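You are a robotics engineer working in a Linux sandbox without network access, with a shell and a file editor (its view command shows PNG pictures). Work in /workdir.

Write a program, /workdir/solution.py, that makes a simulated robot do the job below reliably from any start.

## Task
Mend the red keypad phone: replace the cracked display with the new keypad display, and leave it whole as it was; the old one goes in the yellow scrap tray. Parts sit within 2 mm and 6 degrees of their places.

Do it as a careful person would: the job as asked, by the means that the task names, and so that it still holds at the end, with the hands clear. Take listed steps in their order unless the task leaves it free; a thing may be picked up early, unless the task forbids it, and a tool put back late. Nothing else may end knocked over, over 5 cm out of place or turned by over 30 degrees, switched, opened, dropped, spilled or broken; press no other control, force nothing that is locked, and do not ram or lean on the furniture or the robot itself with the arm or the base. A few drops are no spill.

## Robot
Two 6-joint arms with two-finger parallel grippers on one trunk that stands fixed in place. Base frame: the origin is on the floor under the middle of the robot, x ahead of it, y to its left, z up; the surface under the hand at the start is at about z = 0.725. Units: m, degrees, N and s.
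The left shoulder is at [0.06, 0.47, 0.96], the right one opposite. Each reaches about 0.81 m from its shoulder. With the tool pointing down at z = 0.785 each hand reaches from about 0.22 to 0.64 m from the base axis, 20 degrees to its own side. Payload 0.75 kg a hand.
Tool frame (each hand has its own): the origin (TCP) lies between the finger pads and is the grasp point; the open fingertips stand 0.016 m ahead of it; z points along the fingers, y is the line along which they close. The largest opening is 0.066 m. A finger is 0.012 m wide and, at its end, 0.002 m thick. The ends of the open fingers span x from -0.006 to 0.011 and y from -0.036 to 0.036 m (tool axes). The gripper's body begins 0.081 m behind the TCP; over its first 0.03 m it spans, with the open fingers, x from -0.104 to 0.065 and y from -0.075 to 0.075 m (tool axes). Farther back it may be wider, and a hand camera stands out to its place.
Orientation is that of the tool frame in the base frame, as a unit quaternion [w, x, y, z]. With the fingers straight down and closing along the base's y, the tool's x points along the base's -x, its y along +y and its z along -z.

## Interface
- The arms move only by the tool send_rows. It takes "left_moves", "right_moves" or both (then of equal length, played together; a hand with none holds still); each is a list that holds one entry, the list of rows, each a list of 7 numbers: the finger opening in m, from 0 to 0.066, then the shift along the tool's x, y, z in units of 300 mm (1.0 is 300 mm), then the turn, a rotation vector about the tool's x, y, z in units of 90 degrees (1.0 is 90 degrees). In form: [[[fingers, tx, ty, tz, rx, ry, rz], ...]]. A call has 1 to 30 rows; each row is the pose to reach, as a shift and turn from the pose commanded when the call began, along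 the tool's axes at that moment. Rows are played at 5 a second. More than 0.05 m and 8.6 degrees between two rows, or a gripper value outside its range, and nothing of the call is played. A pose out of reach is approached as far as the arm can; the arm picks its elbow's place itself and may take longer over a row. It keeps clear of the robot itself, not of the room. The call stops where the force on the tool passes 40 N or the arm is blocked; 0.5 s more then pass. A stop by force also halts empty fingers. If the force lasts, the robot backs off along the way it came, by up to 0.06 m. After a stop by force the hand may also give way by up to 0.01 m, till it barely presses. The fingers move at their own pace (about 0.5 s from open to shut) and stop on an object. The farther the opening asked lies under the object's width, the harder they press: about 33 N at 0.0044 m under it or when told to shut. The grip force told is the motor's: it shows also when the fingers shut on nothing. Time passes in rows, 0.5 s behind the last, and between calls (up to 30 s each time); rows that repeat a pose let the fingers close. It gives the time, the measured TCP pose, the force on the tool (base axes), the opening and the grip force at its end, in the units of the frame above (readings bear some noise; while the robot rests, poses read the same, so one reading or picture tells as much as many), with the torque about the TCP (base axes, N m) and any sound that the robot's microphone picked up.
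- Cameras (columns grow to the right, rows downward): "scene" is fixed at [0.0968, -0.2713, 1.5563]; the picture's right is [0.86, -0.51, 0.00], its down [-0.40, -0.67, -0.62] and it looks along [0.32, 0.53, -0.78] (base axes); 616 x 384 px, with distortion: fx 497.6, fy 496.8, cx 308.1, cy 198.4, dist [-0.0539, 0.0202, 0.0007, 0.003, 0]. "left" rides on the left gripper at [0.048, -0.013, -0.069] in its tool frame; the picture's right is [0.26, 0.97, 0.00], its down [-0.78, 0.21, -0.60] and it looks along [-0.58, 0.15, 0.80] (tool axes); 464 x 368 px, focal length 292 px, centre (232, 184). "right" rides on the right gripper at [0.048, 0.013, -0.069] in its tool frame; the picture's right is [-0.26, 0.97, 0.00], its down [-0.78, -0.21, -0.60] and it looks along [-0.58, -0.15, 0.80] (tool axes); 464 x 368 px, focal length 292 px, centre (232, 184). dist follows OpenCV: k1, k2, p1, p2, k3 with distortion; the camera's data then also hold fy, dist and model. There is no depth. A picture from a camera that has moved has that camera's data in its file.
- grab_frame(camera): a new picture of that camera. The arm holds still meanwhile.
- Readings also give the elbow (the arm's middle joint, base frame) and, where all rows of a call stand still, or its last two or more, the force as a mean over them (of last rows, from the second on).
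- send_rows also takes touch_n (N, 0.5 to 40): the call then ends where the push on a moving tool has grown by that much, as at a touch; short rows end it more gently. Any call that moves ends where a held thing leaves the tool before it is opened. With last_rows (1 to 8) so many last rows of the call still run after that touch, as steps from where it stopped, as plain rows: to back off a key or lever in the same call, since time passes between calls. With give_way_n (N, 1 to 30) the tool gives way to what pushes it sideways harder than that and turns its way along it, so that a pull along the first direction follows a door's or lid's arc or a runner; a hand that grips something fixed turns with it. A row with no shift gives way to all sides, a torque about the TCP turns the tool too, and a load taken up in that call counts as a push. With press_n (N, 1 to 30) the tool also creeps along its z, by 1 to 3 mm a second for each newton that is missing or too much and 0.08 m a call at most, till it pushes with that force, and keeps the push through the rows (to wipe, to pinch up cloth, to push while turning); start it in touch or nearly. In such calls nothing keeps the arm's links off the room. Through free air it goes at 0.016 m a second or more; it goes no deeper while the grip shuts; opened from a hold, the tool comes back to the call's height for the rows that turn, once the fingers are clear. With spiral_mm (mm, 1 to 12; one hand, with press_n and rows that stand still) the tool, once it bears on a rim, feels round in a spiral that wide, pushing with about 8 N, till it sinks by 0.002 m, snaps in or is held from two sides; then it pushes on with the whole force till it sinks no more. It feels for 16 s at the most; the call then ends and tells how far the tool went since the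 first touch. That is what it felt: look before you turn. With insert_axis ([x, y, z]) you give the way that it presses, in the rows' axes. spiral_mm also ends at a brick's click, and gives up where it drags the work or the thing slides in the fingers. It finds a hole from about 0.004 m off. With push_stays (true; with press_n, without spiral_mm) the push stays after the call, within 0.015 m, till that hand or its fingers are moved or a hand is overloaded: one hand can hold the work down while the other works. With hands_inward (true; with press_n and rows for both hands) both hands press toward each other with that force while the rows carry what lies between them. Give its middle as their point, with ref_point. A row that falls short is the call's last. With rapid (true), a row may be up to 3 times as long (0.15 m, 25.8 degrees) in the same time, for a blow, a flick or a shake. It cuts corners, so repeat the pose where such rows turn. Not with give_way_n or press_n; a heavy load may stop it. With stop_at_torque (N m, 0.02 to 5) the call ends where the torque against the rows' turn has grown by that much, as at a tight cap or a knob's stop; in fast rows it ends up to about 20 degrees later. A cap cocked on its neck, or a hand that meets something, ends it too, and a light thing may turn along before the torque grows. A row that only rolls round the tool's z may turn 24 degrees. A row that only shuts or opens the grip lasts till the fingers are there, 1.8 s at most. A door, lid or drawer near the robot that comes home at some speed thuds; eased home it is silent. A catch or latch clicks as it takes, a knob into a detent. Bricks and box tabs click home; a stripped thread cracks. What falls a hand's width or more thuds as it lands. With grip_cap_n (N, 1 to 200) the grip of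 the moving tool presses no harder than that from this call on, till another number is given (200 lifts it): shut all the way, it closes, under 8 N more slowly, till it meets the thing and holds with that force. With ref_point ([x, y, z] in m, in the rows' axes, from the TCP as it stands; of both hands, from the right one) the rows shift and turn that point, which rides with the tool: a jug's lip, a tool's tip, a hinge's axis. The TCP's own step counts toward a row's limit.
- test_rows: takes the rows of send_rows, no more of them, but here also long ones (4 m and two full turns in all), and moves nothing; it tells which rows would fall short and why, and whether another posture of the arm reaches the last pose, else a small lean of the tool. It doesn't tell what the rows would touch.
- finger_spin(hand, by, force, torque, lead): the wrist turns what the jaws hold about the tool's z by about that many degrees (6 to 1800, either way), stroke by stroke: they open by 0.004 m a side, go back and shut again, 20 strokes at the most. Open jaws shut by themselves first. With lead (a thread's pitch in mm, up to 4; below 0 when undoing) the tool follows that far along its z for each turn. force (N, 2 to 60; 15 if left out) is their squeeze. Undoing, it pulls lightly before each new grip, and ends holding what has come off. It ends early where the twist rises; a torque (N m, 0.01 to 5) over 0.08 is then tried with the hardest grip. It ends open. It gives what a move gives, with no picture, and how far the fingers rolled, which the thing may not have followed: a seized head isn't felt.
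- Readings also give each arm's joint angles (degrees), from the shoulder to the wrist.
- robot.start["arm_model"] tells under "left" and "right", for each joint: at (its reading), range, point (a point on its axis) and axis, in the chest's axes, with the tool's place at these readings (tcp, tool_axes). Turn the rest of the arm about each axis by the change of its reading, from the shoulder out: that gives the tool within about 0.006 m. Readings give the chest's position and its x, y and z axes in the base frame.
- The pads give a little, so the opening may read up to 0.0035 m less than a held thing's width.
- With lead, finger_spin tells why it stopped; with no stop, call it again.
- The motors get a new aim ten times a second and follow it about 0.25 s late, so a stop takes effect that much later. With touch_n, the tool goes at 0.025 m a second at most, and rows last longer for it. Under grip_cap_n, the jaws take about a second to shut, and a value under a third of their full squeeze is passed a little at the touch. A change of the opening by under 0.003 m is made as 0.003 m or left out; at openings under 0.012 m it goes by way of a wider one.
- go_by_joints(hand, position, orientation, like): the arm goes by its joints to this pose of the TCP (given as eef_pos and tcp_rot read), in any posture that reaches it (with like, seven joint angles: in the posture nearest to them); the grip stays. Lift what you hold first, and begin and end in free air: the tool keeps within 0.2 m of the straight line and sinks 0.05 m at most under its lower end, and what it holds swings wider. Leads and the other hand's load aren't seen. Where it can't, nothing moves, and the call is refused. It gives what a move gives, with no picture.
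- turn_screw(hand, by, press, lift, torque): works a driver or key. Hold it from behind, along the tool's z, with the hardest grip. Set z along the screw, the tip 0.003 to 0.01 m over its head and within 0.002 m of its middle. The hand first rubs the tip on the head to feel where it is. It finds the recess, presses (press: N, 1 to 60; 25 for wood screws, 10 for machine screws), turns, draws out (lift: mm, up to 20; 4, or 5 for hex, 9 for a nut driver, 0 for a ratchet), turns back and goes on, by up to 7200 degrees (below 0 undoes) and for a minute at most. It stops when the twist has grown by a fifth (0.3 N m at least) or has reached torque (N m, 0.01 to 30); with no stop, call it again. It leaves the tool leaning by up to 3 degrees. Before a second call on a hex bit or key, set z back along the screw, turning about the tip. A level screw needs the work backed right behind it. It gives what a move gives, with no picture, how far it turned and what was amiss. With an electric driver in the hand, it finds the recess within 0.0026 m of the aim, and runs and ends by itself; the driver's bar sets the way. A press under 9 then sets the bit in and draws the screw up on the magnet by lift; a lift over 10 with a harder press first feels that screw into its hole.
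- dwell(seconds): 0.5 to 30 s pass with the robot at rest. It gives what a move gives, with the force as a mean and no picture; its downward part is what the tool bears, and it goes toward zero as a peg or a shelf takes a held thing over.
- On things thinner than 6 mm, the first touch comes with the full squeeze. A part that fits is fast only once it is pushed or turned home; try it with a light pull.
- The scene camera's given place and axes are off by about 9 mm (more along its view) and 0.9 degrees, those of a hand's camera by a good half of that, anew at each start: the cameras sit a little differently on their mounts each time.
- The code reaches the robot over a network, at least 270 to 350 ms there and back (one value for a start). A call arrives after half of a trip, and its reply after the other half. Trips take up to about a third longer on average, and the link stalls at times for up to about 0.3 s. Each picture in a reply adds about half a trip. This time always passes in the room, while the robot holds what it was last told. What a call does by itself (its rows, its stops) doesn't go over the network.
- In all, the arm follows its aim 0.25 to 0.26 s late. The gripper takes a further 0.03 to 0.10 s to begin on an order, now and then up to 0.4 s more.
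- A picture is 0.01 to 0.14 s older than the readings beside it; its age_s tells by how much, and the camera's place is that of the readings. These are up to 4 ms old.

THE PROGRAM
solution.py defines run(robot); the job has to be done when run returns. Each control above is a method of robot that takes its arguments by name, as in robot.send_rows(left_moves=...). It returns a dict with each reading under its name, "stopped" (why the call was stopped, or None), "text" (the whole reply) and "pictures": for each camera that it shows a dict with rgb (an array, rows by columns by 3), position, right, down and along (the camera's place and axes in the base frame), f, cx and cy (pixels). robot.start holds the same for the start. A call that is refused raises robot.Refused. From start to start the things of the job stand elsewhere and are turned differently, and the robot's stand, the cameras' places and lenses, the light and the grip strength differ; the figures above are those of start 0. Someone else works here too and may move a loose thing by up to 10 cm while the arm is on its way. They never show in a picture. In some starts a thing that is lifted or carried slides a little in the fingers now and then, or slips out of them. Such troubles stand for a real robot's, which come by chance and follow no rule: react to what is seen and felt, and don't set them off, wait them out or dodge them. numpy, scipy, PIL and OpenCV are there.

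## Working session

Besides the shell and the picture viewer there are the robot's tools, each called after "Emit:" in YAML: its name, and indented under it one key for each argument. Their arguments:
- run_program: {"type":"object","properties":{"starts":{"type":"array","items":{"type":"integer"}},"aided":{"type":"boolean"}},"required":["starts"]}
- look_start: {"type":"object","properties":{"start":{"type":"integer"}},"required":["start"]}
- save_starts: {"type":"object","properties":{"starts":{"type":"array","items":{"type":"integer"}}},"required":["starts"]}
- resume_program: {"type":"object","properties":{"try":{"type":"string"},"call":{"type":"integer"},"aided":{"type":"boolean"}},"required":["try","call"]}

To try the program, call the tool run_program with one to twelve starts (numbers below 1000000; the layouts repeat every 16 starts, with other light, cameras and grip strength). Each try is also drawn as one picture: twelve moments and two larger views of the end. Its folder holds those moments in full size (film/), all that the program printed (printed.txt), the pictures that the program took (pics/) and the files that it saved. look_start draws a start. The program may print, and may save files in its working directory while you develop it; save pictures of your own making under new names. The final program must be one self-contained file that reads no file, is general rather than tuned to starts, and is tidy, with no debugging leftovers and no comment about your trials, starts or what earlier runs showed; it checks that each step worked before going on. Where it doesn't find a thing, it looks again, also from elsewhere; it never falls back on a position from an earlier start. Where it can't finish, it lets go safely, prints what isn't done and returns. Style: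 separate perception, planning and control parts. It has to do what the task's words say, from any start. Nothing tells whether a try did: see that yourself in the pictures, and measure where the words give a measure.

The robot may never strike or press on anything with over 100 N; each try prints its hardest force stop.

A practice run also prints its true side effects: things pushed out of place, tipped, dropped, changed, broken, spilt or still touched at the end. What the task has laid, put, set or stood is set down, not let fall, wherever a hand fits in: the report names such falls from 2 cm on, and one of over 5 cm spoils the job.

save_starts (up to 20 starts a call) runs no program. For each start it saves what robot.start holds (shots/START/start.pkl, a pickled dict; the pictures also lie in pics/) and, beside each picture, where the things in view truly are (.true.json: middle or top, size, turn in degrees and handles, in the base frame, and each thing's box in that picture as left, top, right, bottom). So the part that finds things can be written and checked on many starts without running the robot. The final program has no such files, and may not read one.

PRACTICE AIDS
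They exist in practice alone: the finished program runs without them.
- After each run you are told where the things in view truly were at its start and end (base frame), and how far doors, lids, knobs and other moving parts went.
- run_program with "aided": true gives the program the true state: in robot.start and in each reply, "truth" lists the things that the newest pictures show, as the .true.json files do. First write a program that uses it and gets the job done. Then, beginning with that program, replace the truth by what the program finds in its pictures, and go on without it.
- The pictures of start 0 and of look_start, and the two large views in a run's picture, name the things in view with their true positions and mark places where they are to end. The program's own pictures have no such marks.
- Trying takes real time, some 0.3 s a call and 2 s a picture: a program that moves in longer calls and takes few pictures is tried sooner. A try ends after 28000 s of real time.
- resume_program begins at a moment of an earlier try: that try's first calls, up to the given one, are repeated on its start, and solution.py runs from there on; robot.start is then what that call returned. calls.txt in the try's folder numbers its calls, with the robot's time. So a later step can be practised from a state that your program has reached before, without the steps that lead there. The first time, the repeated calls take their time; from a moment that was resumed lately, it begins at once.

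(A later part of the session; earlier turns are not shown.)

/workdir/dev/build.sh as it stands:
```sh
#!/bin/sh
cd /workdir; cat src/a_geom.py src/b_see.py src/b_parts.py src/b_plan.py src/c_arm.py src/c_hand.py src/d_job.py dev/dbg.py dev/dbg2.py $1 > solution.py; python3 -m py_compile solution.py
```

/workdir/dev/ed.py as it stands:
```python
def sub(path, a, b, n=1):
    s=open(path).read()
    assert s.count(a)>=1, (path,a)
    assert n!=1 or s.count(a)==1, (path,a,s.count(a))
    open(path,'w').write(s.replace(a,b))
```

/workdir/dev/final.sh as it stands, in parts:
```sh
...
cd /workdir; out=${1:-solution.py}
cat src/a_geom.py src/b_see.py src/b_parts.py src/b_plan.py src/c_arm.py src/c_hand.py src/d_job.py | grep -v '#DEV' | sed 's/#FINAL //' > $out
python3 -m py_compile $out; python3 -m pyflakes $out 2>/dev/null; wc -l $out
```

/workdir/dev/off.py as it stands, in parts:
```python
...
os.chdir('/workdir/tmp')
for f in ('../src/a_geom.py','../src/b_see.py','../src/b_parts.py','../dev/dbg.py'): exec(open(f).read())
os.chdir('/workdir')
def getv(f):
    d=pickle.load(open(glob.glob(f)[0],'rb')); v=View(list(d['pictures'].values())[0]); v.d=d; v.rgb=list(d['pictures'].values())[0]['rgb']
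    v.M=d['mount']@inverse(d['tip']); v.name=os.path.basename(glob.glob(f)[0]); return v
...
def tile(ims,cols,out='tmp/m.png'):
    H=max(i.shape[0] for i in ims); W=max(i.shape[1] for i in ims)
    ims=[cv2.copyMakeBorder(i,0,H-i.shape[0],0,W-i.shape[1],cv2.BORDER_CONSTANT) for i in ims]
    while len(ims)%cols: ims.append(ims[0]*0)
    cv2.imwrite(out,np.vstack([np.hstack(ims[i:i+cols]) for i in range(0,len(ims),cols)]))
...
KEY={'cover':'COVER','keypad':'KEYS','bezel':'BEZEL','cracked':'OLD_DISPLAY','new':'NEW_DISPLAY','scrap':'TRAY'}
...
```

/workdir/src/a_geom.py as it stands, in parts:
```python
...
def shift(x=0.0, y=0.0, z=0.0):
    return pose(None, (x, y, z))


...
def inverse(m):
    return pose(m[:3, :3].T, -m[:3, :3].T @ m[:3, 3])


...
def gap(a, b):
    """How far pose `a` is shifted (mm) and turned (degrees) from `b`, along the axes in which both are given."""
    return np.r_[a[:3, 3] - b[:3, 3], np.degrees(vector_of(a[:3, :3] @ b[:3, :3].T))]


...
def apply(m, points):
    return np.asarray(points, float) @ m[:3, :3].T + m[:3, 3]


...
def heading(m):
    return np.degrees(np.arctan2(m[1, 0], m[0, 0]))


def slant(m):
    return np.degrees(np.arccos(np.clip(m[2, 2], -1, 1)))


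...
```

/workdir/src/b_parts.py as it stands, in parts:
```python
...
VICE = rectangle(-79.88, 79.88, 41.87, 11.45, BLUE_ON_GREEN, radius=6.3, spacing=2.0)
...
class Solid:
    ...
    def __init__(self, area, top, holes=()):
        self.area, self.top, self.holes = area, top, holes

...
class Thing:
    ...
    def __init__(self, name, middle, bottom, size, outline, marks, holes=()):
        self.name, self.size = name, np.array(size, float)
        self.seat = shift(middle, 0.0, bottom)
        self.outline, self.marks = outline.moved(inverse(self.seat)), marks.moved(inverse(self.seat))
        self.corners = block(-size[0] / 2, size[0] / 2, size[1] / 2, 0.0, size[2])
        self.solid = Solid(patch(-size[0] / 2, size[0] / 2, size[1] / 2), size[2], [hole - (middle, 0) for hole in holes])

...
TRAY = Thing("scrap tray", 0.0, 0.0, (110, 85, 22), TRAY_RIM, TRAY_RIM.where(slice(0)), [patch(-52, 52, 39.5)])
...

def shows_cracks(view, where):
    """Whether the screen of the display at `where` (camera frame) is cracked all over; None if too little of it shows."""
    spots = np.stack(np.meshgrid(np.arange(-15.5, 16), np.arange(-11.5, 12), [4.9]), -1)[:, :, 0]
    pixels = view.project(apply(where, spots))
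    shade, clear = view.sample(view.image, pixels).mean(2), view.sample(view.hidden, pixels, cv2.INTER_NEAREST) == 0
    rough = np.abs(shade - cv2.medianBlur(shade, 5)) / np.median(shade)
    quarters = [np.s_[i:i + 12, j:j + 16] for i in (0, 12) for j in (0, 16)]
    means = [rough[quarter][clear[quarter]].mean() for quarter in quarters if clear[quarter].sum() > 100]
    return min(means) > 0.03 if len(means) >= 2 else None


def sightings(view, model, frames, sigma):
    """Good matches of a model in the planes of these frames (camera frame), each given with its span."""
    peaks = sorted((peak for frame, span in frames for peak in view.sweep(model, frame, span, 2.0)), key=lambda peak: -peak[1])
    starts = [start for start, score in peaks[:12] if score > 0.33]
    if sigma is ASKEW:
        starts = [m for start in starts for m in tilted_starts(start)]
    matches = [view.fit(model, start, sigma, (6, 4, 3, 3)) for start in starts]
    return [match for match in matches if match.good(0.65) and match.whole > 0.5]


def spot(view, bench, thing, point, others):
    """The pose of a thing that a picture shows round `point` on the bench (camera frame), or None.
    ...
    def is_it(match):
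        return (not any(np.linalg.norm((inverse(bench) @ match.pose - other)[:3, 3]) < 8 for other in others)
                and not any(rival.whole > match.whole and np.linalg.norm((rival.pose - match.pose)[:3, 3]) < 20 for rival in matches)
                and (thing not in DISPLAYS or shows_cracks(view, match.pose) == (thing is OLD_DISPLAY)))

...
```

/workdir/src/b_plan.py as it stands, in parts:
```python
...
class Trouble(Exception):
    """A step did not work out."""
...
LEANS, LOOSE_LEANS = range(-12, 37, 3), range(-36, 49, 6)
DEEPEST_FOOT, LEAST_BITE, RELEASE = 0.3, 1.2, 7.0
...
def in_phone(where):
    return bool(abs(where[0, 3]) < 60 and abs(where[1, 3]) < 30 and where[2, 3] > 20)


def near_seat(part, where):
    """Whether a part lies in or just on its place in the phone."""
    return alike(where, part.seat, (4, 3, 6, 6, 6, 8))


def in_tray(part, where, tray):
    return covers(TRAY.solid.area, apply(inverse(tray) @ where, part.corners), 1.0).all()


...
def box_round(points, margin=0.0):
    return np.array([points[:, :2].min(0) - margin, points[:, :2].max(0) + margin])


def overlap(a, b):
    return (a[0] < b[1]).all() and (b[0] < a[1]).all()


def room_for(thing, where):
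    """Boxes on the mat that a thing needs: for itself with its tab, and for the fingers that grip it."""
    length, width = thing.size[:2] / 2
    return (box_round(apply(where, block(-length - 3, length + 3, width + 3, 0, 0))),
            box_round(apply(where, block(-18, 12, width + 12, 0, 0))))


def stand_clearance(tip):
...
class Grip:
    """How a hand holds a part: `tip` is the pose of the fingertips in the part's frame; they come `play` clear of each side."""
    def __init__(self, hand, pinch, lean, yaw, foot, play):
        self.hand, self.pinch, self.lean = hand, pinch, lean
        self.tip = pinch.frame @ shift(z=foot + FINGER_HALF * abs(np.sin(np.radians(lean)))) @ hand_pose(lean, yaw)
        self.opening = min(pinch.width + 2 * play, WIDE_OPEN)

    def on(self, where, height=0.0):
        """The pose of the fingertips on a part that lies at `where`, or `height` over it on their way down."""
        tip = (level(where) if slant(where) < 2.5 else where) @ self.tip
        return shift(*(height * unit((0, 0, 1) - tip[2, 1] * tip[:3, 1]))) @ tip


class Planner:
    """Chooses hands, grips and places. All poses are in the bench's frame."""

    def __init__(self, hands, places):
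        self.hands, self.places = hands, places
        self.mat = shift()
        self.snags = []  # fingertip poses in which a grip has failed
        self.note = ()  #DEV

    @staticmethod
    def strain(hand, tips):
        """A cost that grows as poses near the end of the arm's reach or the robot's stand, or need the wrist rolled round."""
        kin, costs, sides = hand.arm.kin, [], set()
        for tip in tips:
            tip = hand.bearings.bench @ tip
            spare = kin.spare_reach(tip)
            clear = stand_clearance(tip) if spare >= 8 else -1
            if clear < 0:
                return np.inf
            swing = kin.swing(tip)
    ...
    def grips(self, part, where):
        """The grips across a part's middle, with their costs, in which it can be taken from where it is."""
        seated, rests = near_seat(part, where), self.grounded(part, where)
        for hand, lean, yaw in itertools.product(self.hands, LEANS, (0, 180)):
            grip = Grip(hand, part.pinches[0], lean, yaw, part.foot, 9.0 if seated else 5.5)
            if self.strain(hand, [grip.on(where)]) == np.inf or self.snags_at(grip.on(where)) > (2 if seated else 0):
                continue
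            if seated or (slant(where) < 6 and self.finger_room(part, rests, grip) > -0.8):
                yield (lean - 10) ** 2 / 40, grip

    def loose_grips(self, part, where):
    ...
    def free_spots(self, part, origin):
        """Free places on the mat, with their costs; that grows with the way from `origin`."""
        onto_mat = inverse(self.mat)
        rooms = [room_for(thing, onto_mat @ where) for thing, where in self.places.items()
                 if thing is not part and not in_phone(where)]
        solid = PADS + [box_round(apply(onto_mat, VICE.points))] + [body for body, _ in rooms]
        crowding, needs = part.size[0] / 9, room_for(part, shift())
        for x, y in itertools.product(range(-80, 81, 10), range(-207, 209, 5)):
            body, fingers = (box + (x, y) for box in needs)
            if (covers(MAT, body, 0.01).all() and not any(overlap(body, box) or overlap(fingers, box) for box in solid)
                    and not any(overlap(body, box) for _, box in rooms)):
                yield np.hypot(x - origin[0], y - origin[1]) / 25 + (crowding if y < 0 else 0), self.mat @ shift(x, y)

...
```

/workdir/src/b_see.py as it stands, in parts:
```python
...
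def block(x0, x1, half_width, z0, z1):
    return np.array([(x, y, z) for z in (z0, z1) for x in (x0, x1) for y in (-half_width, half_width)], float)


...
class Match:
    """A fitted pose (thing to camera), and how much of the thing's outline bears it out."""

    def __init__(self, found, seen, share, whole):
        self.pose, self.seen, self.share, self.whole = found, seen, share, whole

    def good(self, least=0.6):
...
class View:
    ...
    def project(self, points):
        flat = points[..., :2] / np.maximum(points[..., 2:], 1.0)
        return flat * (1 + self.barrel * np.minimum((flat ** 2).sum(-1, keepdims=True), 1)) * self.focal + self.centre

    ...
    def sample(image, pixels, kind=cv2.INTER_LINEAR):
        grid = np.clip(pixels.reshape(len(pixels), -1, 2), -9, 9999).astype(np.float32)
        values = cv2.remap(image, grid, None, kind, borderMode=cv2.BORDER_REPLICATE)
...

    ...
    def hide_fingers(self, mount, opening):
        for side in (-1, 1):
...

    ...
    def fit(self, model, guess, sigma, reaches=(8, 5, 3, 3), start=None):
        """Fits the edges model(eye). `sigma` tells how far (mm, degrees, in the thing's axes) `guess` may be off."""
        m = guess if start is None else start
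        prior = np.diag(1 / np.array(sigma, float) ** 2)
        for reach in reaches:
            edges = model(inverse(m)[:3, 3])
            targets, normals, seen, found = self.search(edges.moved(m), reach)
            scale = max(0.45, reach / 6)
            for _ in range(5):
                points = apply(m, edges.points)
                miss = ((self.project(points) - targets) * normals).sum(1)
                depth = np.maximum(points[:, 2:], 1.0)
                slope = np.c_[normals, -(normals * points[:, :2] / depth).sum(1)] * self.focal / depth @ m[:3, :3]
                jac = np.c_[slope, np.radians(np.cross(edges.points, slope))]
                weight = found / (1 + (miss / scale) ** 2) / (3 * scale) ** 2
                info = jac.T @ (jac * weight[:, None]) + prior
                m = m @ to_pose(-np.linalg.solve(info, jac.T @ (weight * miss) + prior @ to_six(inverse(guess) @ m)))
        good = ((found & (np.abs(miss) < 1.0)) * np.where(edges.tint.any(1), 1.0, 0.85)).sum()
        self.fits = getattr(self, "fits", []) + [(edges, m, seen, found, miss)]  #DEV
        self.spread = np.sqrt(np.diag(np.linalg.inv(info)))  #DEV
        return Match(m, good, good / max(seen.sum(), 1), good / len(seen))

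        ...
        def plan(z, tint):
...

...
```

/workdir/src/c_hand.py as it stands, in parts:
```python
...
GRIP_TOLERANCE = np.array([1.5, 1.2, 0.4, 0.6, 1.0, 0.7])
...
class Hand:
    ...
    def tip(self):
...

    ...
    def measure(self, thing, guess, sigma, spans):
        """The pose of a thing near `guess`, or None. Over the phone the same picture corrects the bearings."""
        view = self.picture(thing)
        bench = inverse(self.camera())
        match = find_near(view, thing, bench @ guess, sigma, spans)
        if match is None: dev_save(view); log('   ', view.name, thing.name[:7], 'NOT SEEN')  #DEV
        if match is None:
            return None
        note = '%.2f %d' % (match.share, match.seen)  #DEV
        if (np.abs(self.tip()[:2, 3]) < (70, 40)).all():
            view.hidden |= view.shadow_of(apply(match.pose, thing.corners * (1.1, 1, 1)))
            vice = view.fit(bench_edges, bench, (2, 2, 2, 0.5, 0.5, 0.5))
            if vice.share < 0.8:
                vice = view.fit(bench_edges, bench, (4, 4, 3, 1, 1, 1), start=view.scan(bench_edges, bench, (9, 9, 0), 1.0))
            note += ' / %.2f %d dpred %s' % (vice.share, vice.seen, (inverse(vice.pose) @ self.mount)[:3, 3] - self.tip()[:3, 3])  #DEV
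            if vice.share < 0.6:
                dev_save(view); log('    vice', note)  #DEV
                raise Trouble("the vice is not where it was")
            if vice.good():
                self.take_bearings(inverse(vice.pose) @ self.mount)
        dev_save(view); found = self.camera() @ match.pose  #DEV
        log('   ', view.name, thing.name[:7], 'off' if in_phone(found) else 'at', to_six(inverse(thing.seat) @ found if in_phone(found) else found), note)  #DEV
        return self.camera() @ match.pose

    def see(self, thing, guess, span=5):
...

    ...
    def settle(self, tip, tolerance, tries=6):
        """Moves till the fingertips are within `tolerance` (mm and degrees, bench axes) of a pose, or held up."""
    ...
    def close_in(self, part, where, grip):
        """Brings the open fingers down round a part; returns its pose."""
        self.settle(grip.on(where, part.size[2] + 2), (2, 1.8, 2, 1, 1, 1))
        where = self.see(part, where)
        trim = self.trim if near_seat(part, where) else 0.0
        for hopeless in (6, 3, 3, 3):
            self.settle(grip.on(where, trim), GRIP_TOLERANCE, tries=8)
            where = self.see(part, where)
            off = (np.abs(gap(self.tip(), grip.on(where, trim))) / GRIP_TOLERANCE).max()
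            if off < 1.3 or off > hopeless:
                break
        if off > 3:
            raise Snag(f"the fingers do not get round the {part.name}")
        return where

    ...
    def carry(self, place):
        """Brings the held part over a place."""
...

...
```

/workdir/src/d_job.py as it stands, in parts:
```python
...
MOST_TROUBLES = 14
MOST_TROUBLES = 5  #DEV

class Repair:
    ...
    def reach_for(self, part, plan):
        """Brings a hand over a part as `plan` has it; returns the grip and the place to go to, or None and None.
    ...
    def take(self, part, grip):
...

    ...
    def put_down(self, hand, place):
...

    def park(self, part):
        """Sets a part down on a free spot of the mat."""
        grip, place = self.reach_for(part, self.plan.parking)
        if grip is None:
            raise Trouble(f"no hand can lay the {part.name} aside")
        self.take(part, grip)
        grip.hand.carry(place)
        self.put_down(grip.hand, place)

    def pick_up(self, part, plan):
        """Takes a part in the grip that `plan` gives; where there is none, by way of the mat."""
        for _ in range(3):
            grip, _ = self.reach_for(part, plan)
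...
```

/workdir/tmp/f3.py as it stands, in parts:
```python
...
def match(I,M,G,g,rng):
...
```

```bash
cd /workdir && for s in 13 0; do echo "=== $s"; grep -E "^(DROP|TROUBLE|PLAN|STEP)|TRUE|NOT SEEN|spot.*True" runs/068_start$s/log.txt | sed -n '/^DROP/,$p' | cut -c1-140 | head -48; done
```

```text
=== 13
DROP cracked display at [-10.31 -36.19  49.04]
TROUBLE emulated drop
STEP 6 scrap cracked display call 151 t 217.3
   spot v032 cracked display edges True 33 (array([ 3., 63., 22., -7.,  0.,  1.]), '0.73 0.73')
   spot v032 cracked display plain_edges True 46 (array([ 3., 63., 22., -7.,  0.,  1.]), '0.73 0.73')
   TRUE cracked display [ -8. -49.  11.] yaw -15.0 tilt 23
PLAN parking cracked display left pinch 0 lean 12 z 1.3 op 46 [  0. 203.   0.] cost 11.1 spare [86, 175] clear [79, 75] swing [53, 41]
    v034 cracked NOT SEEN
TROUBLE the cracked display is not where it was expected
STEP 7 scrap cracked display call 163 t 256.8
   spot v036 cracked display edges True 41 (array([   5.,   75.,    7.,   18.,    6., -177.]), '0.76 0.76')
   spot v036 cracked display plain_edges True 41 (array([   5.,   75.,    7.,   18.,    6., -177.]), '0.76 0.76')
   TRUE cracked display [ -8. -49.  11.] yaw -15.0 tilt 23
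PLAN parking cracked display left pinch 0 lean 0 z 0.3 op 46 [  0. 203.   0.] cost 68.9 spare [57, 143] clear [123, 93] swing [-128, 41]
    v037 cracked NOT SEEN
TROUBLE the cracked display is not where it was expected
STEP 8 scrap cracked display call 170 t 286.4
   spot v039 cracked display edges True 30 (array([ -4.,  74., -23., -21., -19., -88.]), '0.65 0.65')
   spot v039 cracked display plain_edges True 39 (array([ -4.,  74., -23., -21., -19., -88.]), '0.65 0.65')
   TRUE cracked display [ -8. -49.  11.] yaw -15.0 tilt 23
TROUBLE no hand can lay the cracked display aside
STEP 9 scrap cracked display call 176 t 297.9
   spot v041 cracked display edges True 35 (array([  5.,  75.,   6.,  34.,   5., 177.]), '0.84 0.84')
   TRUE cracked display [ -8. -49.  11.] yaw -15.0 tilt 23
PLAN parking cracked display left pinch 0 lean 12 z 1.3 op 46 [  0. 203.   0.] cost 70.0 spare [33, 104] clear [114, 158] swing [51, -138]
PLAN parking cracked display left pinch 5 lean 18 z 1.8 op 61 [  0. 208.   0.] cost 74.4 spare [32, 97] clear [155, 121] swing [-39, 131]
PLAN parking cracked display left pinch 0 lean 12 z 1.3 op 46 [  0. 203.   0.] cost 73.2 spare [70, 104] clear [95, 158] swing [54, -138]
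PLAN parking cracked display left pinch 5 lean 18 z 1.8 op 61 [  0. 208.   0.] cost 72.6 spare [41, 97] clear [150, 121] swing [-40, 131]
PLAN parking cracked display left pinch 5 lean 12 z 1.3 op 61 [  0. 208.   0.] cost 71.1 spare [94, 113] clear [135, 121] swing [-35, 131]
    v046 cracked NOT SEEN
TROUBLE the cracked display is not where it was expected
STEP 10 scrap cracked display call 197 t 371.2
   spot v048 cracked display edges True 29 None
   spot v048 cracked display plain_edges True 30 None
   TRUE cracked display [ -8. -49.  11.] yaw -15.0 tilt 23
   spot v049 cracked display edges True 26 (array([-10., -50.,   9.,  22.,   3., -14.]), '0.77 0.75')
   spot v049 cracked display plain_edges True 39 (array([-10., -50.,   9.,  22.,   3., -14.]), '0.77 0.75')
   TRUE cracked display [ -8. -49.  11.] yaw -15.0 tilt 23
PLAN parking cracked display right pinch 5 lean 6 z 0.8 op 61 [   0. -147.    0.] cost 27.1 spare [160, 160] clear [100, 134] swing [-25, -5
PLAN parking cracked display right pinch 5 lean 12 z 1.3 op 61 [   0. -147.    0.] cost 26.6 spare [170, 173] clear [103, 133] swing [-25, -
DROP cracked display at [ -4.87 -90.51  51.71]
TROUBLE emulated drop
STEP 11 scrap cracked display call 254 t 480.7
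   spot v061 cracked display edges True 13 (array([ 5., 57., 25., -7., -0.,  0.]), '0.70 0.70')
   spot v061 cracked display plain_edges True 18 (array([ 5., 57., 25., -7., -0.,  0.]), '0.70 0.70')
   TRUE cracked display [-14. -81.  14.] yaw -11.0 tilt 0
PLAN parking cracked display left pinch 0 lean 12 z 1.3 op 46 [  0. 203.   0.] cost 11.4 spare [82, 177] clear [79, 74] swing [54, 41]
    v063 cracked NOT SEEN
=== 0
DROP bezel at [23.09 26.1  47.47]
TROUBLE emulated drop
STEP 8 fit bezel call 199 t 282.6
   TRUE steel display bezel [23. 63. 13.] yaw -8.0 tilt 3
PLAN fitting bezel left pinch 0 lean 9 z 1.1 op 52 [24.  0.  0.] cost 0.0 spare [225, 181, 173] clear [58, 64, 68] swing [28, 42, 42]
TROUBLE the fingers do not get round the bezel
STEP 9 fit bezel call 263 t 357.9
   TRUE steel display bezel [23. 62. 13.] yaw -7.0 tilt 3
PLAN parking bezel left pinch 5 lean 12 z 1.3 op 66 [  0. 208.   0.] cost 12.8 spare [169, 263] clear [95, 86] swing [117, 106]
PLAN fitting bezel left pinch 0 lean 9 z 1.1 op 52 [24.  0.  0.] cost 0.0 spare [312, 180, 172] clear [43, 65, 70] swing [16, 41, 41]
STEP 10 fit keypad with the key board call 339 t 472.7
PLAN parking keypad with the key board left pinch 5 lean 12 z 1.5 op 58 [ 0. 73.  0.] cost 10.4 spare [182, 184] clear [91, 90] swing [125, 
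PLAN parking keypad with the key board left pinch 5 lean 12 z 1.4 op 58 [ 0. 73.  0.] cost 10.3 spare [182, 184] clear [91, 90] swing [124, 
PLAN fitting keypad with the key board left pinch 0 lean 6 z 2.6 op 49 [-29.5   0.    0. ] cost 0.7 spare [237, 208, 200] clear [46, 16, 21]
STEP 11 fit cover call 435 t 620.4
PLAN fitting cover left pinch 0 lean 9 z 3.3 op 59 [0. 0. 0.] cost 0.0 spare [287, 197, 191] clear [41, 41, 44] swing [26, 43, 43]
PLAN fitting cover left pinch 0 lean 9 z 3.3 op 59 [0. 0. 0.] cost 0.0 spare [291, 197, 191] clear [37, 41, 44] swing [26, 43, 43]
```

```bash
cd /workdir && sed -n '/^STEP 8/,/^STEP 9/p' runs/068_start0/log.txt | cut -c1-120 | grep -v truth | head -40; sed -n '/^STEP 8/,/^STEP 9/p' runs/067_start30/log.txt | grep -E "settle|bezel at" | cut -c1-100 | tail -12; sed -n '/^STEP 10/,/^STEP 11/p' runs/068_start0/log.txt | grep -v -E "^ +(rise|settle|travel|down) " | cut -c1-130 | head -30
```

```text
STEP 8 fit bezel call 199 t 282.6
        rise [ 0.41 -1.14 -1.73  0.22  0.24  0.  ]
USE left
        travel [-2.81  3.33 -0.96  0.33  0.4   0.02]
   bench [ 0.23  0.15 -0.2   0.4  -0.31  0.01] 0.96 254 [68, 68, 244, 244, 244]
        travel [ 0.28 -0.23  1.13 -0.02  0.    0.17]
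   spot v048 bezel edges False 5 (array([26., 64.,  8., -1., -1., -7.]), '0.97 0.63')
   TRUE steel display bezel [23. 63. 13.] yaw -8.0 tilt 3
PLAN fitting bezel left pinch 0 lean 9 z 1.1 op 52 [24.  0.  0.] cost 0.0 spare [225, 181, 173] clear [58, 64, 68] swing
        travel [ 0.56 -0.41 -0.64  0.12  0.12  0.13]
    v049 bezel at [26.01 62.66 10.58 -1.52 -0.6  -7.35] 0.91 224
    v050 bezel at [25.88 62.69 10.66 -1.79 -0.36 -7.47] 0.88 217
        settle 0 [-0.05 -0.17  0.3   0.17 -0.01  0.09]
    v051 bezel at [25.96 62.62 10.43 -2.01 -0.04 -7.43] 0.87 214
        settle 0 [ 0.43  0.1   1.25 -0.06 -0.12  0.03]
        settle 1 [ 0.55 -1.13  1.04 -0.16  0.12  0.02]
        settle 2 [ 0.62 -0.57  1.15  0.05 -0.13  0.04]
        settle 3 [ 0.49  0.25  1.23  0.18 -0.02 -0.07]
        settle 4 [-0.41 -0.19  1.04 -0.05  0.    0.03]
        settle 5 [ 0.52 -0.91  0.97 -0.38 -0.1  -0.23]
        settle 6 [-0.32 -0.8   1.14 -0.05  0.   -0.08]
        settle 7 [ 0.28  0.03  1.27  0.05 -0.35 -0.07]
    v052 bezel at [26.28 62.29 10.15 -2.14 -0.03 -7.43] 0.85 210
        settle 0 [ 0.83 -0.27  1.65 -0.07 -0.23  0.03]
        settle 1 [ 0.13 -0.47  1.45 -0.07 -0.23  0.03]
        settle 2 [-0.03  0.08  1.42  0.18 -0.01 -0.07]
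        settle 3 [ 0.23 -0.65  1.41  0.07  0.11 -0.08]
        settle 4 [0.44 0.06 1.61 0.07 0.11 0.04]
        settle 5 [-0.16 -0.21  1.31 -0.15  0.12 -0.09]
        settle 6 [ 0.57 -0.25  1.62  0.07 -0.   -0.08]
        settle 7 [ 0.63 -0.74  1.26 -0.3  -0.22  0.01]
    v053 bezel at [26.79 61.64  9.99 -2.1   0.14 -7.36] 0.85 209
TROUBLE the fingers do not get round the bezel
STEP 9 fit bezel call 263 t 357.9
        settle 6 [ 0.31 -0.14  1.42  0.13 -0.08  0.09]
        settle 7 [-0.2   0.77  1.62  0.12 -0.08  0.2 ]
    v051 bezel at [ 11.29 111.65   8.02   1.94   0.31  -0.2 ] 0.63 153
        settle 0 [ 0.92 -0.26  2.02  0.04 -0.08 -0.09]
        settle 1 [ 1.59 -1.51  2.05 -0.07 -0.31 -0.22]
        settle 2 [ 0.02 -0.19  1.62 -0.25 -0.08  0.33]
        settle 3 [ 1.15 -0.45  1.74  0.   -0.2   0.13]
        settle 4 [ 1.15 -0.7   1.64 -0.08 -0.19 -0.11]
        settle 5 [-0.59  0.15  1.72 -0.34 -0.08  0.09]
        settle 6 [ 0.02 -0.54  1.52 -0.34 -0.08  0.09]
        settle 7 [-0.18 -0.41  1.52 -0.22 -0.08  0.1 ]
    v052 bezel at [ 11.67 111.43   7.87   2.15   0.45  -0.16] 0.64 157
STEP 10 fit keypad with the key board call 339 t 472.7
PLAN parking keypad with the key board left pinch 5 lean 12 z 1.5 op 58 [ 0. 73.  0.] cost 10.4 spare [182, 184] clear [91, 90] sw
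    v075 keypad  at [-1.44 72.67  0.18 -0.83  0.16  0.17] 0.94 172
    v076 keypad  at [-1.55 72.57 -0.36 -0.99  0.3   0.04] 0.91 166
    v077 keypad  at [-1.3  72.45 -0.32 -1.09  0.32  0.1 ] 0.87 160
    v078 keypad  at [-1.32 72.6  -0.43 -1.11  0.1  -0.09] 0.85 156
        before [  2.89   0.34   1.91  10.16 -10.58  89.45]
        lift [ 0.47 -1.11 11.31 -0.24  0.09 -0.09] [ 0.3 -2.  -1.8]
    v079 keypad  at [-0.46 72.04 11.25 -0.69 -0.16 -0.06] 0.84 140
        grasp [ 2.59 -0.42  1.6   9.88 -9.67 89.43] op 47.2 F [ 0.3 -2.  -1.8]
    v080 keypad  at [-1.18 74.7  46.38  0.56 -0.29  0.02] 0.84 140
        grasp [ 2.55 -0.49  1.58  9.89 -9.03 89.32] op 47.2 F [-2.5  2.6 -0.6]
    v081 keypad  at [ 1.39 71.65 -0.14 -0.55  0.23 -0.17] 0.79 144
PLAN parking keypad with the key board left pinch 5 lean 12 z 1.4 op 58 [ 0. 73.  0.] cost 10.3 spare [182, 184] clear [91, 90] sw
    v082 keypad  at [ 1.3  71.69  0.12 -0.57  0.38 -0.2 ] 0.83 152
    v083 keypad  at [ 1.22 71.62 -0.25 -0.81  0.26 -0.16] 0.77 141
    v084 keypad  at [ 1.35 71.31 -0.49 -1.08  0.14 -0.14] 0.78 142
    v085 keypad  at [ 1.6  71.51 -0.58 -1.08 -0.04 -0.16] 0.79 144
        before [  3.09  -0.87   1.86  10.12 -10.33  89.76]
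        lift [ 0.7  -0.68 12.91 -0.17 -0.17  0.05] [ 1.3 -1.4 -0.4]
    v086 keypad  at [ 2.36 70.71 12.76 -0.98 -0.27  0.03] 0.80 133
        grasp [ 2.6  -0.75  1.52 10.07 -9.94 89.55] op 47.6 F [ 1.3 -1.4 -0.4]
    v087 keypad  at [ 0.47 73.7  45.23  0.58  0.19  0.1 ] 0.85 141
        grasp [ 2.62 -0.86  1.39  9.51 -9.54 89.53] op 47.6 F [ 3.1 -0.6 -0.2]
    v088 keypad  at [-0.14 72.79 -0.04 -0.43  0.16 -0.3 ] 0.76 139
PLAN fitting keypad with the key board left pinch 0 lean 6 z 2.6 op 49 [-29.5   0.    0. ] cost 0.7 spare [237, 208, 200] clear [4
    v089 keypad  at [-0.36 72.03 -0.53 -0.58 -0.38  0.14] 0.97 177
    v090 keypad  at [ 0.09 72.67 -0.54 -0.36 -0.52  0.13] 0.98 179
    v091 keypad  at [ 0.41 72.62 -0.94 -0.33 -0.52  0.03] 0.98 180
    v092 keypad  at [ 0.38 72.41 -0.47 -0.43 -0.58  0.06] 0.99 182
```

```bash
cd /workdir && python3 - <<'E'
exec(open('dev/ed.py').read())
s=open('src/b_parts.py').read()
i=s.index('def shows_cracks'); j=s.index('def sightings')
s=s[:i]+'''def shows_cracks(view, where):
    """Whether the screen of a display at `where` (camera frame) is cracked all over; None if no grey screen shows there."""
    spots = np.stack(np.meshgrid(np.arange(-15.5, 16), np.arange(-11.5, 12), [4.9]), -1)[:, :, 0]
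    pixels = view.project(apply(where, spots))
    colours, clear = view.sample(view.image, pixels), view.sample(view.hidden, pixels, cv2.INTER_NEAREST) == 0
    shade, red, green = colours.mean(2), colours[clear, 0], colours[clear, 1]
    rough = np.abs(shade - cv2.medianBlur(shade, 5)) / np.median(shade)
    quarters = [np.s_[i:i + 12, j:j + 16] for i in (0, 12) for j in (0, 16)]
    means = [rough[quarter][clear[quarter]].mean() for quarter in quarters if clear[quarter].sum() > 100]
    if len(means) < 2 or np.percentile(np.abs(red - green) / (red + green + 40), 90) > 0.16:
        return None
    return min(means) > 0.03


'''+s[j:]
open('src/b_parts.py','w').write(s)
sub('src/b_parts.py','''        return (not any(np.linalg.norm((inverse(bench) @ match.pose - other)[:3, 3]) < 8 for other in others)
''','''        where = inverse(bench) @ match.pose
        return (-9 < apply(where, thing.corners)[:, 2].min() < 42
                and not any(np.linalg.norm((where - other)[:3, 3]) < 8 for other in others)
''')
sub('src/c_hand.py','''            if vice.share < 0.6:
''','''            if vice.share < 0.6 and vice.in_sight > 90:
''')
sub('src/b_see.py','''    def __init__(self, found, seen, share, whole):
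        self.pose, self.seen, self.share, self.whole = found, seen, share, whole
''','''    def __init__(self, found, seen, in_sight, points):
        self.pose, self.seen, self.in_sight = found, seen, in_sight
        self.share, self.whole = seen / max(in_sight, 1), seen / points
''')
sub('src/b_see.py','Match(m, good, good / max(seen.sum(), 1), good / len(seen))','Match(m, good, seen.sum(), len(seen))')
sub('src/b_plan.py','[box_round(apply(onto_mat, VICE.points))]','[box_round(apply(onto_mat, VICE.points), 3.0)]')
sub('src/b_plan.py','''        for hand, lean, yaw in itertools.product(self.hands, LEANS, (0, 180)):
            grip = Grip(hand, part.pinches[0], lean, yaw, part.foot, 9.0 if seated else 5.5)
''','''        for hand, lean, yaw, play in itertools.product(self.hands, LEANS, (0, 180), (9.0,) if seated else (5.5, 3.5)):
            grip = Grip(hand, part.pinches[0], lean, yaw, part.foot, play)
''')
sub('src/b_plan.py','''                yield (lean - 10) ** 2 / 40, grip
''','''                yield (lean - 10) ** 2 / 40 + 4 * (play < 5), grip
''')
E
cat > tmp/t4.py <<'E'
# offline regression of spot() on the views of stress runs that have a truth line
exec(open('/workdir/dev/off.py').read())
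log=lambda *a:None
cases=[]
for run in sorted(glob.glob('runs/'+sys.argv[1]+'*')):
    L=open(run+'/log.txt').read().split('\n'); cnt={}
    for i,l in enumerate(L):
        m=re.match(r'\s+TRUE (.*?) \[(.*?)\] yaw (\S+) tilt (\S+)',l)
        p=re.match(r'\s+spot (v\d+) (\w+)',L[i-1])
        if m and p and p.group(2)!='scrap' and i>14:
            key=(m.group(1),m.group(2)); cnt[key]=cnt.get(key,0)+1
            if cnt[key]<=int(sys.argv[2]): cases.append((run,p.group(1),globals()[KEY[p.group(2)]],np.array(m.group(2).split(),float),float(m.group(3)),float(m.group(4))))
for run,n,th,c,yaw,tilt in cases:
    v=getv(f'{run}/{n}.pkl'); v.hide_fingers(v.d['mount'],v.d['opening'])
    point=(v.d['tip']@shift(-(0.47*130-5),0,130))[:2,3]
    t=time.time(); w=spot(v,v.M,th,point,[])
    px=v.project(apply(v.M,c)); inview=0<px[0]<464 and 0<px[1]<368
    print(run[5:],n,th.name[:7],'true',c,yaw,tilt,'inview' if inview else 'out','->',None if w is None else (apply(w,(0,0,th.size[2]/2)).round(),round(heading(w)),round(slant(w))),'%.1fs'%(time.time()-t),flush=True)
E
python3 tmp/t4.py 068 3
```

```text
068_start0 v048 bezel true [23. 63. 13.] -8.0 3.0 inview -> (array([26., 64., 10.]), -7, 1) 0.6s
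068_start0 v055 bezel true [23. 62. 13.] -7.0 3.0 inview -> (array([25., 63., 14.]), -7, 1) 0.6s
068_start1 v016 keypad  true [-7. 54. 10.] 0.0 23.0 inview -> (array([-8., 55., 14.]), -3, 24) 4.9s
068_start1 v037 cracked true [ 13. -44.  13.] 0.0 39.0 inview -> (array([ 15., -45.,  14.]), 0, 41) 8.8s
068_start1 v053 cracked true [ -26. -167.    6.] -22.0 0.0 inview -> (array([ -21., -168.,   10.]), -22, 1) 0.3s
068_start10 v010 cover true [-5. 79. 10.] 186.0 168.0 inview -> (array([-4., 79.,  9.]), 5, 14) 5.9s
068_start10 v014 cover true [-5. 79. 10.] 186.0 168.0 inview -> (array([-7., 80.,  7.]), 6, 27) 13.3s
068_start10 v017 cover true [-5. 79. 10.] 186.0 168.0 inview -> (array([-7., 79.,  9.]), 5, 16) 13.9s
068_start13 v004 new dis true [ -3. -95.   9.] 0.0 0.0 inview -> (array([ -4., -95.,  11.]), 0, 0) 2.5s
068_start13 v032 cracked true [ -8. -49.  11.] -15.0 23.0 inview -> (array([ -5., -50.,  13.]), -12, 26) 8.9s
068_start13 v036 cracked true [ -8. -49.  11.] -15.0 23.0 inview -> None 9.2s
068_start13 v039 cracked true [ -8. -49.  11.] -15.0 23.0 inview -> None 9.2s
068_start13 v061 cracked true [-14. -81.  14.] -11.0 0.0 inview -> (array([-11., -81.,  15.]), -11, 13) 8.8s
068_start13 v065 cracked true [-14. -81.  14.] -11.0 0.0 inview -> None 8.9s
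068_start13 v066 cracked true [-14. -81.  14.] -11.0 0.0 inview -> (array([-15., -84.,  14.]), -11, 0) 0.3s
068_start13 v087 new dis true [ 13. -47.  12.] 13.0 27.0 inview -> None 9.1s
068_start13 v088 new dis true [ 13. -47.  12.] 13.0 27.0 inview -> (array([ 14., -47.,  12.]), 12, 31) 2.6s
068_start4 v024 bezel true [12. 71. 10.] 0.0 5.0 inview -> (array([15., 71., 10.]), 0, 5) 4.5s
068_start4 v039 cracked true [ 17. -47.  12.] 164.0 155.0 inview -> None 9.3s
068_start4 v040 cracked true [ 17. -47.  12.] 164.0 155.0 inview -> None 2.5s
068_start4 v041 cracked true [ 17. -47.  12.] 164.0 155.0 out -> None 2.6s
068_start6 v050 bezel true [22. 18. 30.] 2.0 10.0 inview -> (array([24., 19., 28.]), 1, 3) 0.6s
068_start6 v059 bezel true [17. 50. 13.] 1.0 5.0 inview -> (array([19., 51., 15.]), 1, 1) 0.6s
068_start8 v012 cover true [-4. 40. 20.] 0.0 44.0 inview -> (array([ 4., 39., 21.]), 0, 44) 6.2s
068_start8 v015 cover true [-4. 40. 20.] 0.0 44.0 inview -> (array([ 2., 37., 20.]), 0, 44) 6.3s
068_start8 v019 cover true [-4. 40. 20.] 0.0 44.0 inview -> (array([-1., 41., 20.]), 0, 44) 6.2s
068_start9 v020 keypad  true [-38. -17.  31.] 1.0 0.0 inview -> (array([-39., -20.,  33.]), 0, 2) 10.3s
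068_start9 v032 bezel true [19.  2. 32.] 0.0 0.0 inview -> (array([24.,  0., 32.]), 0, 0) 0.6s
068_start9 v044 cracked true [  8. -56.  10.] -27.0 16.0 inview -> (array([ 13., -59.,  11.]), -23, 24) 9.3s
068_start9 v046 cracked true [  8. -56.  10.] -27.0 16.0 inview -> (array([ 13., -59.,  10.]), -25, 19) 9.1s
068_start9 v050 cracked true [  8. -56.  10.] -27.0 16.0 inview -> None 8.9s
```

```bash
cd /workdir && python3 - <<'E'
exec(open('/workdir/dev/off.py').read())
ims=[]
for f in ('068_start13/v036','068_start13/v039','068_start13/v065','068_start13/v087','068_start9/v050','068_start13/v061'):
    v=getv('runs/'+f+'.pkl'); im=v.rgb[:,:,::-1].copy(); cv2.putText(im,f[4:],(5,360),0,0.6,(0,255,255),2); ims.append(im)
tile(ims,3)
E
```

```text
(no output)
```

View /workdir/tmp/m.png

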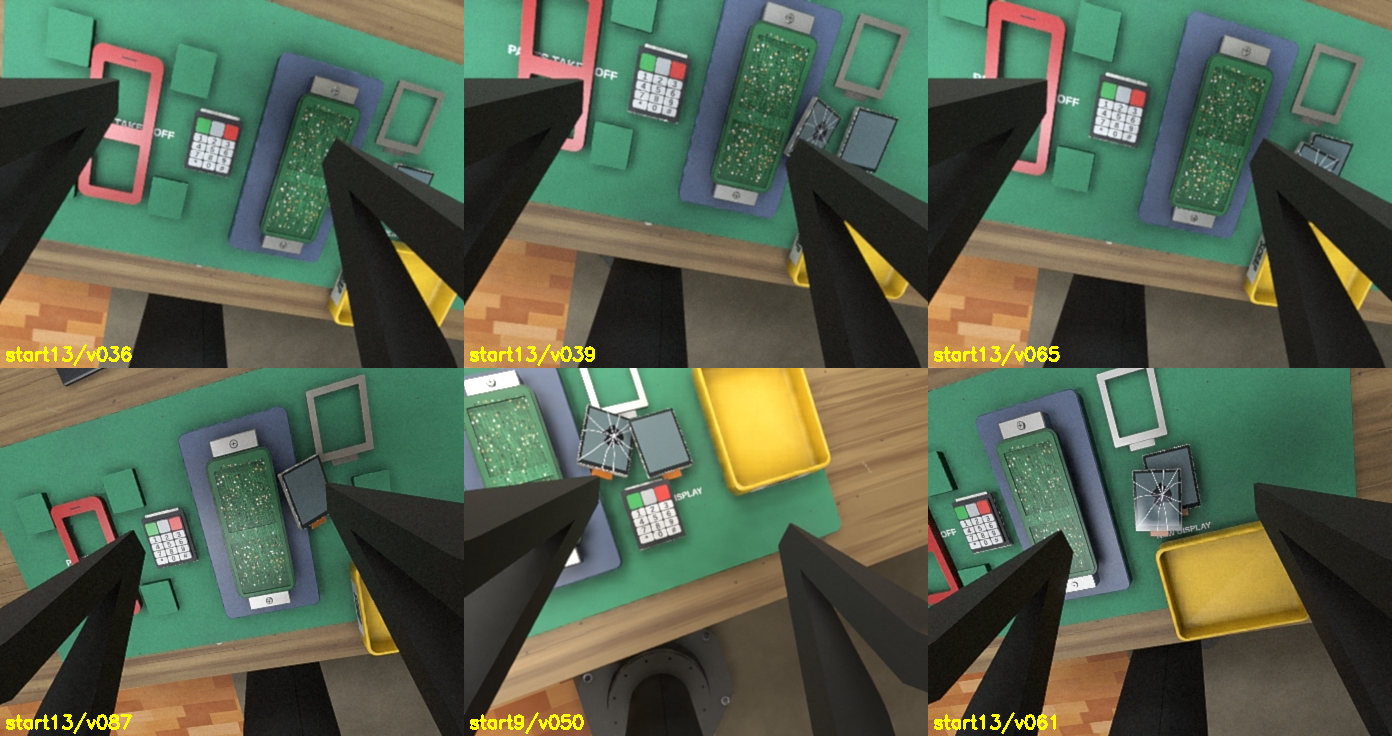

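```bash
cd /workdir && python3 - <<'E'
exec(open('dev/ed.py').read())
sub('src/c_hand.py','''        trim = self.trim if near_seat(part, where) else 0.0
        for hopeless in (6, 3, 3, 3):
            self.settle(grip.on(where, trim), GRIP_TOLERANCE, tries=8)
            where = self.see(part, where)
            off = (np.abs(gap(self.tip(), grip.on(where, trim))) / GRIP_TOLERANCE).max()
''','''        trim, limits, tolerance = self.trim, (6, 3, 3, 3), GRIP_TOLERANCE.copy()
        if not near_seat(part, where):
            trim, limits, tolerance[2] = 0.0, (6, 3), max(tolerance[2], (part.flank - grip.foot - LEAST_BITE) / 3)
        for hopeless in limits:
            self.settle(grip.on(where, trim), GRIP_TOLERANCE, tries=8)
            where = self.see(part, where)
            off = (np.abs(gap(self.tip(), grip.on(where, trim))) / tolerance).max()
''')
sub('src/b_plan.py','self.hand, self.pinch, self.lean = hand, pinch, lean','self.hand, self.pinch, self.lean, self.foot = hand, pinch, lean, foot')
sub('src/b_plan.py','''    length, width = thing.size[:2] / 2
    return (box_round(apply(where, block(-length - 3, length + 3, width + 3, 0, 0))),
            box_round(apply(where, block(-18, 12, width + 12, 0, 0))))
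''','''    length, width = thing.size[:2] / 2
    near, far = (-18, 12) if slant(where) < 6 else (-length - 20, length + 15)
    return (box_round(apply(where, block(-length - 3, length + 3, width + 3, 0, 0))),
            box_round(apply(where, block(near, far, width + 12, 0, 0))))
''')
sub('src/b_plan.py','''    @staticmethod
    def at_seat(part, tip):
''','''    def in_the_way(self, part):
        """The loose parts that leave the fingers no room round a part."""
        room = room_for(part, self.places[part])[1]
        return [other for other, where in self.places.items()
                if other not in (part, TRAY) and not in_phone(where) and not in_tray(other, where, self.places[TRAY])
                and overlap(room, room_for(other, where)[0])]

    @staticmethod
    def at_seat(part, tip):
''')
sub('src/d_job.py','''    def park(self, part):
        """Sets a part down on a free spot of the mat."""
        grip, place = self.reach_for(part, self.plan.parking)
        if grip is None:
            raise Trouble(f"no hand can lay the {part.name} aside")
        self.take(part, grip)
        grip.hand.carry(place)
        self.put_down(grip.hand, place)
''','''    def park(self, part):
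        """Sets a part down on a free spot of the mat. If it cannot be taken, something that hems it in is moved instead."""
        for moved in [part] + self.plan.in_the_way(part):
            grip, place = self.reach_for(moved, self.plan.parking)
            if grip:
                self.take(moved, grip)
                grip.hand.carry(place)
                self.put_down(grip.hand, place)
                break
        if not grip or moved is not part:
            raise Trouble(f"no hand can lay the {part.name} aside")
''')
E
cat tmp/pl.py | head -40; python3 tmp/pl.py 2>&1 | tail -40 | cut -c1-200
```

```text
import os,json,glob; os.chdir('/workdir/tmp'); open('log.txt','w').close()
exec(open('/workdir/solution.py').read())
class Fake: Refused=KeyError
for i in (0,1,2,4,5,6,8,9,10,11,12,13):
    _BEAT[0]=time.time()
    r=Fake(); r.start=pickle.load(open(f'/workdir/shots/{i}/start.pkl','rb'))
    T=json.load(open(glob.glob(f'/workdir/shots/{i}/pics/*scene.true.json')[0])); T=T if isinstance(T,list) else T['things']; T={t['name']:t for t in T}
    c=np.array(T['phone vice']['centre'])*1000; c[2]=729; J=Repair(r); t0=time.time()
    for h in J.hands: h.bearings=Bearings(h.arm.kin,shift(*c))
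    t=T['yellow scrap tray']; J.places[TRAY]=shift(*(np.array(t['centre'][:2])*1000-c[:2]))@turn(z=t['yaw']+90); J.places[NEW_DISPLAY]=shift(0,-95,7)
    out=[]
    def work(h):
        for o in J.hands: o.at_work=o is h
    for p in (COVER,KEYS,BEZEL):
        g,s=J.plan.parking(p,p.seat); J.places[p]=s; work(g.hand); out.append('%s%d(%d,%d)'%(g.hand.name[0],g.lean,*s[:2,3]))
    g=J.plan.scrapping(OLD_DISPLAY,OLD_DISPLAY.seat); g=g and g[0]; out.append(g and '%s%d'%(g.hand.name[0],g.lean)); g and work(g.hand)
    for p in (NEW_DISPLAY,BEZEL,KEYS,COVER):
        g=J.plan.fitting(p,J.places[p]); g=g and g[0]; out.append(g and '%s%d'%(g.hand.name[0],g.lean)); g and work(g.hand)
    print(i,c[:2],out,'%.1fs'%(time.time()-t0),flush=True)
0 [370. 170.] ['l9(0,143)', 'l3(0,73)', 'l9(0,203)', 'l9', 'l9', 'l9', 'l3', 'l9'] 1.0s
1 [470.  70.] ['l9(0,143)', 'l9(0,73)', 'l15(0,203)', 'l27', 'l30', 'l15', 'l9', 'l9'] 0.8s
2 [370.  20.] ['l9(0,143)', 'l3(0,73)', 'l9(0,203)', 'r15', 'r18', 'l9', 'l3', 'l9'] 1.2s
4 [320.  20.] ['l3(20,143)', 'l0(10,73)', 'l-6(0,203)', 'r9', 'r-3', 'l-6', 'l0', 'l3'] 1.2s
5 [370. 120.] ['l9(0,143)', 'l3(0,73)', 'l9(0,203)', 'l15', 'l9', 'l9', 'l3', 'l9'] 1.0s
6 [420.  70.] ['l9(0,143)', 'l9(0,73)', 'l9(0,203)', 'l-9', 'l21', 'l9', 'l9', 'l9'] 1.5s
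8 [370. -30.] ['l18(0,143)', 'l9(0,73)', 'l21(0,203)', 'r9', 'r9', 'l21', 'l9', 'l18'] 1.2s
9 [470. -30.] ['l33(0,143)', 'r15(-60,-77)', 'r24(60,-77)', 'r21', 'r24', 'r24', 'r15', 'l33'] 0.7s
10 [520. 120.] ['l12(0,143)', 'l9(0,73)', 'l15(0,203)', 'l27', 'l27', 'l15', 'l9', 'l12'] 0.7s
11 [420. 120.] ['l9(0,143)', 'l9(0,73)', 'l9(0,203)', 'l24', 'l9', 'l9', 'l9', 'l9'] 1.0s
12 [420. 170.] ['l9(0,143)', 'l9(0,73)', 'l9(0,203)', 'l15', 'l9', 'l9', 'l9', 'l9'] 1.0s
13 [420. -30.] ['l24(0,143)', 'l21(0,73)', 'r15(60,-77)', 'r9', 'r15', 'r15', 'l15', 'l24'] 1.9s
```

```bash
cd /workdir && sed -i 's/^MOST_TROUBLES = 5  #DEV/MOST_TROUBLES = 8  #DEV/' src/d_job.py && dev/build.sh dev/m0.py && python3 tmp/pl.py 2>&1 | tail -12 | cut -c1-200
```

```text
0 [370. 170.] ['l9(0,143)', 'l3(0,78)', 'l9(0,203)', 'l9', 'l9', 'l9', 'l3', 'l9'] 1.2s
1 [470.  70.] ['l9(0,143)', 'l9(0,78)', 'l15(0,203)', 'l27', 'l30', 'l15', 'l9', 'l9'] 0.9s
2 [370.  20.] ['l9(0,143)', 'l3(0,78)', 'l9(0,203)', 'r15', 'r18', 'l9', 'l3', 'l9'] 1.4s
4 [320.  20.] ['l3(20,143)', 'l0(10,78)', 'l-6(0,203)', 'r9', 'r-3', 'l-6', 'l0', 'l3'] 1.3s
5 [370. 120.] ['l9(0,143)', 'l3(0,78)', 'l9(0,203)', 'l15', 'l9', 'l9', 'l3', 'l9'] 1.2s
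6 [420.  70.] ['l9(0,143)', 'l9(0,78)', 'l9(0,203)', 'l-9', 'l21', 'l9', 'l9', 'l9'] 1.7s
8 [370. -30.] ['l18(0,143)', 'l9(0,78)', 'l21(0,203)', 'r9', 'r9', 'l21', 'l9', 'l18'] 1.4s
9 [470. -30.] ['l33(0,143)', 'r15(-60,-77)', 'r24(60,-82)', 'r21', 'r24', 'r24', 'r15', 'l33'] 0.8s
10 [520. 120.] ['l12(0,143)', 'l9(0,78)', 'l15(0,203)', 'l27', 'l27', 'l15', 'l9', 'l12'] 0.9s
11 [420. 120.] ['l9(0,143)', 'l9(0,78)', 'l9(0,203)', 'l24', 'l9', 'l9', 'l9', 'l9'] 1.2s
12 [420. 170.] ['l9(0,143)', 'l9(0,78)', 'l9(0,203)', 'l15', 'l9', 'l9', 'l9', 'l9'] 1.2s
13 [420. -30.] ['l24(0,143)', 'l21(0,78)', 'r15(60,-82)', 'r9', 'r15', 'r15', 'l21', 'l24'] 2.0s
```

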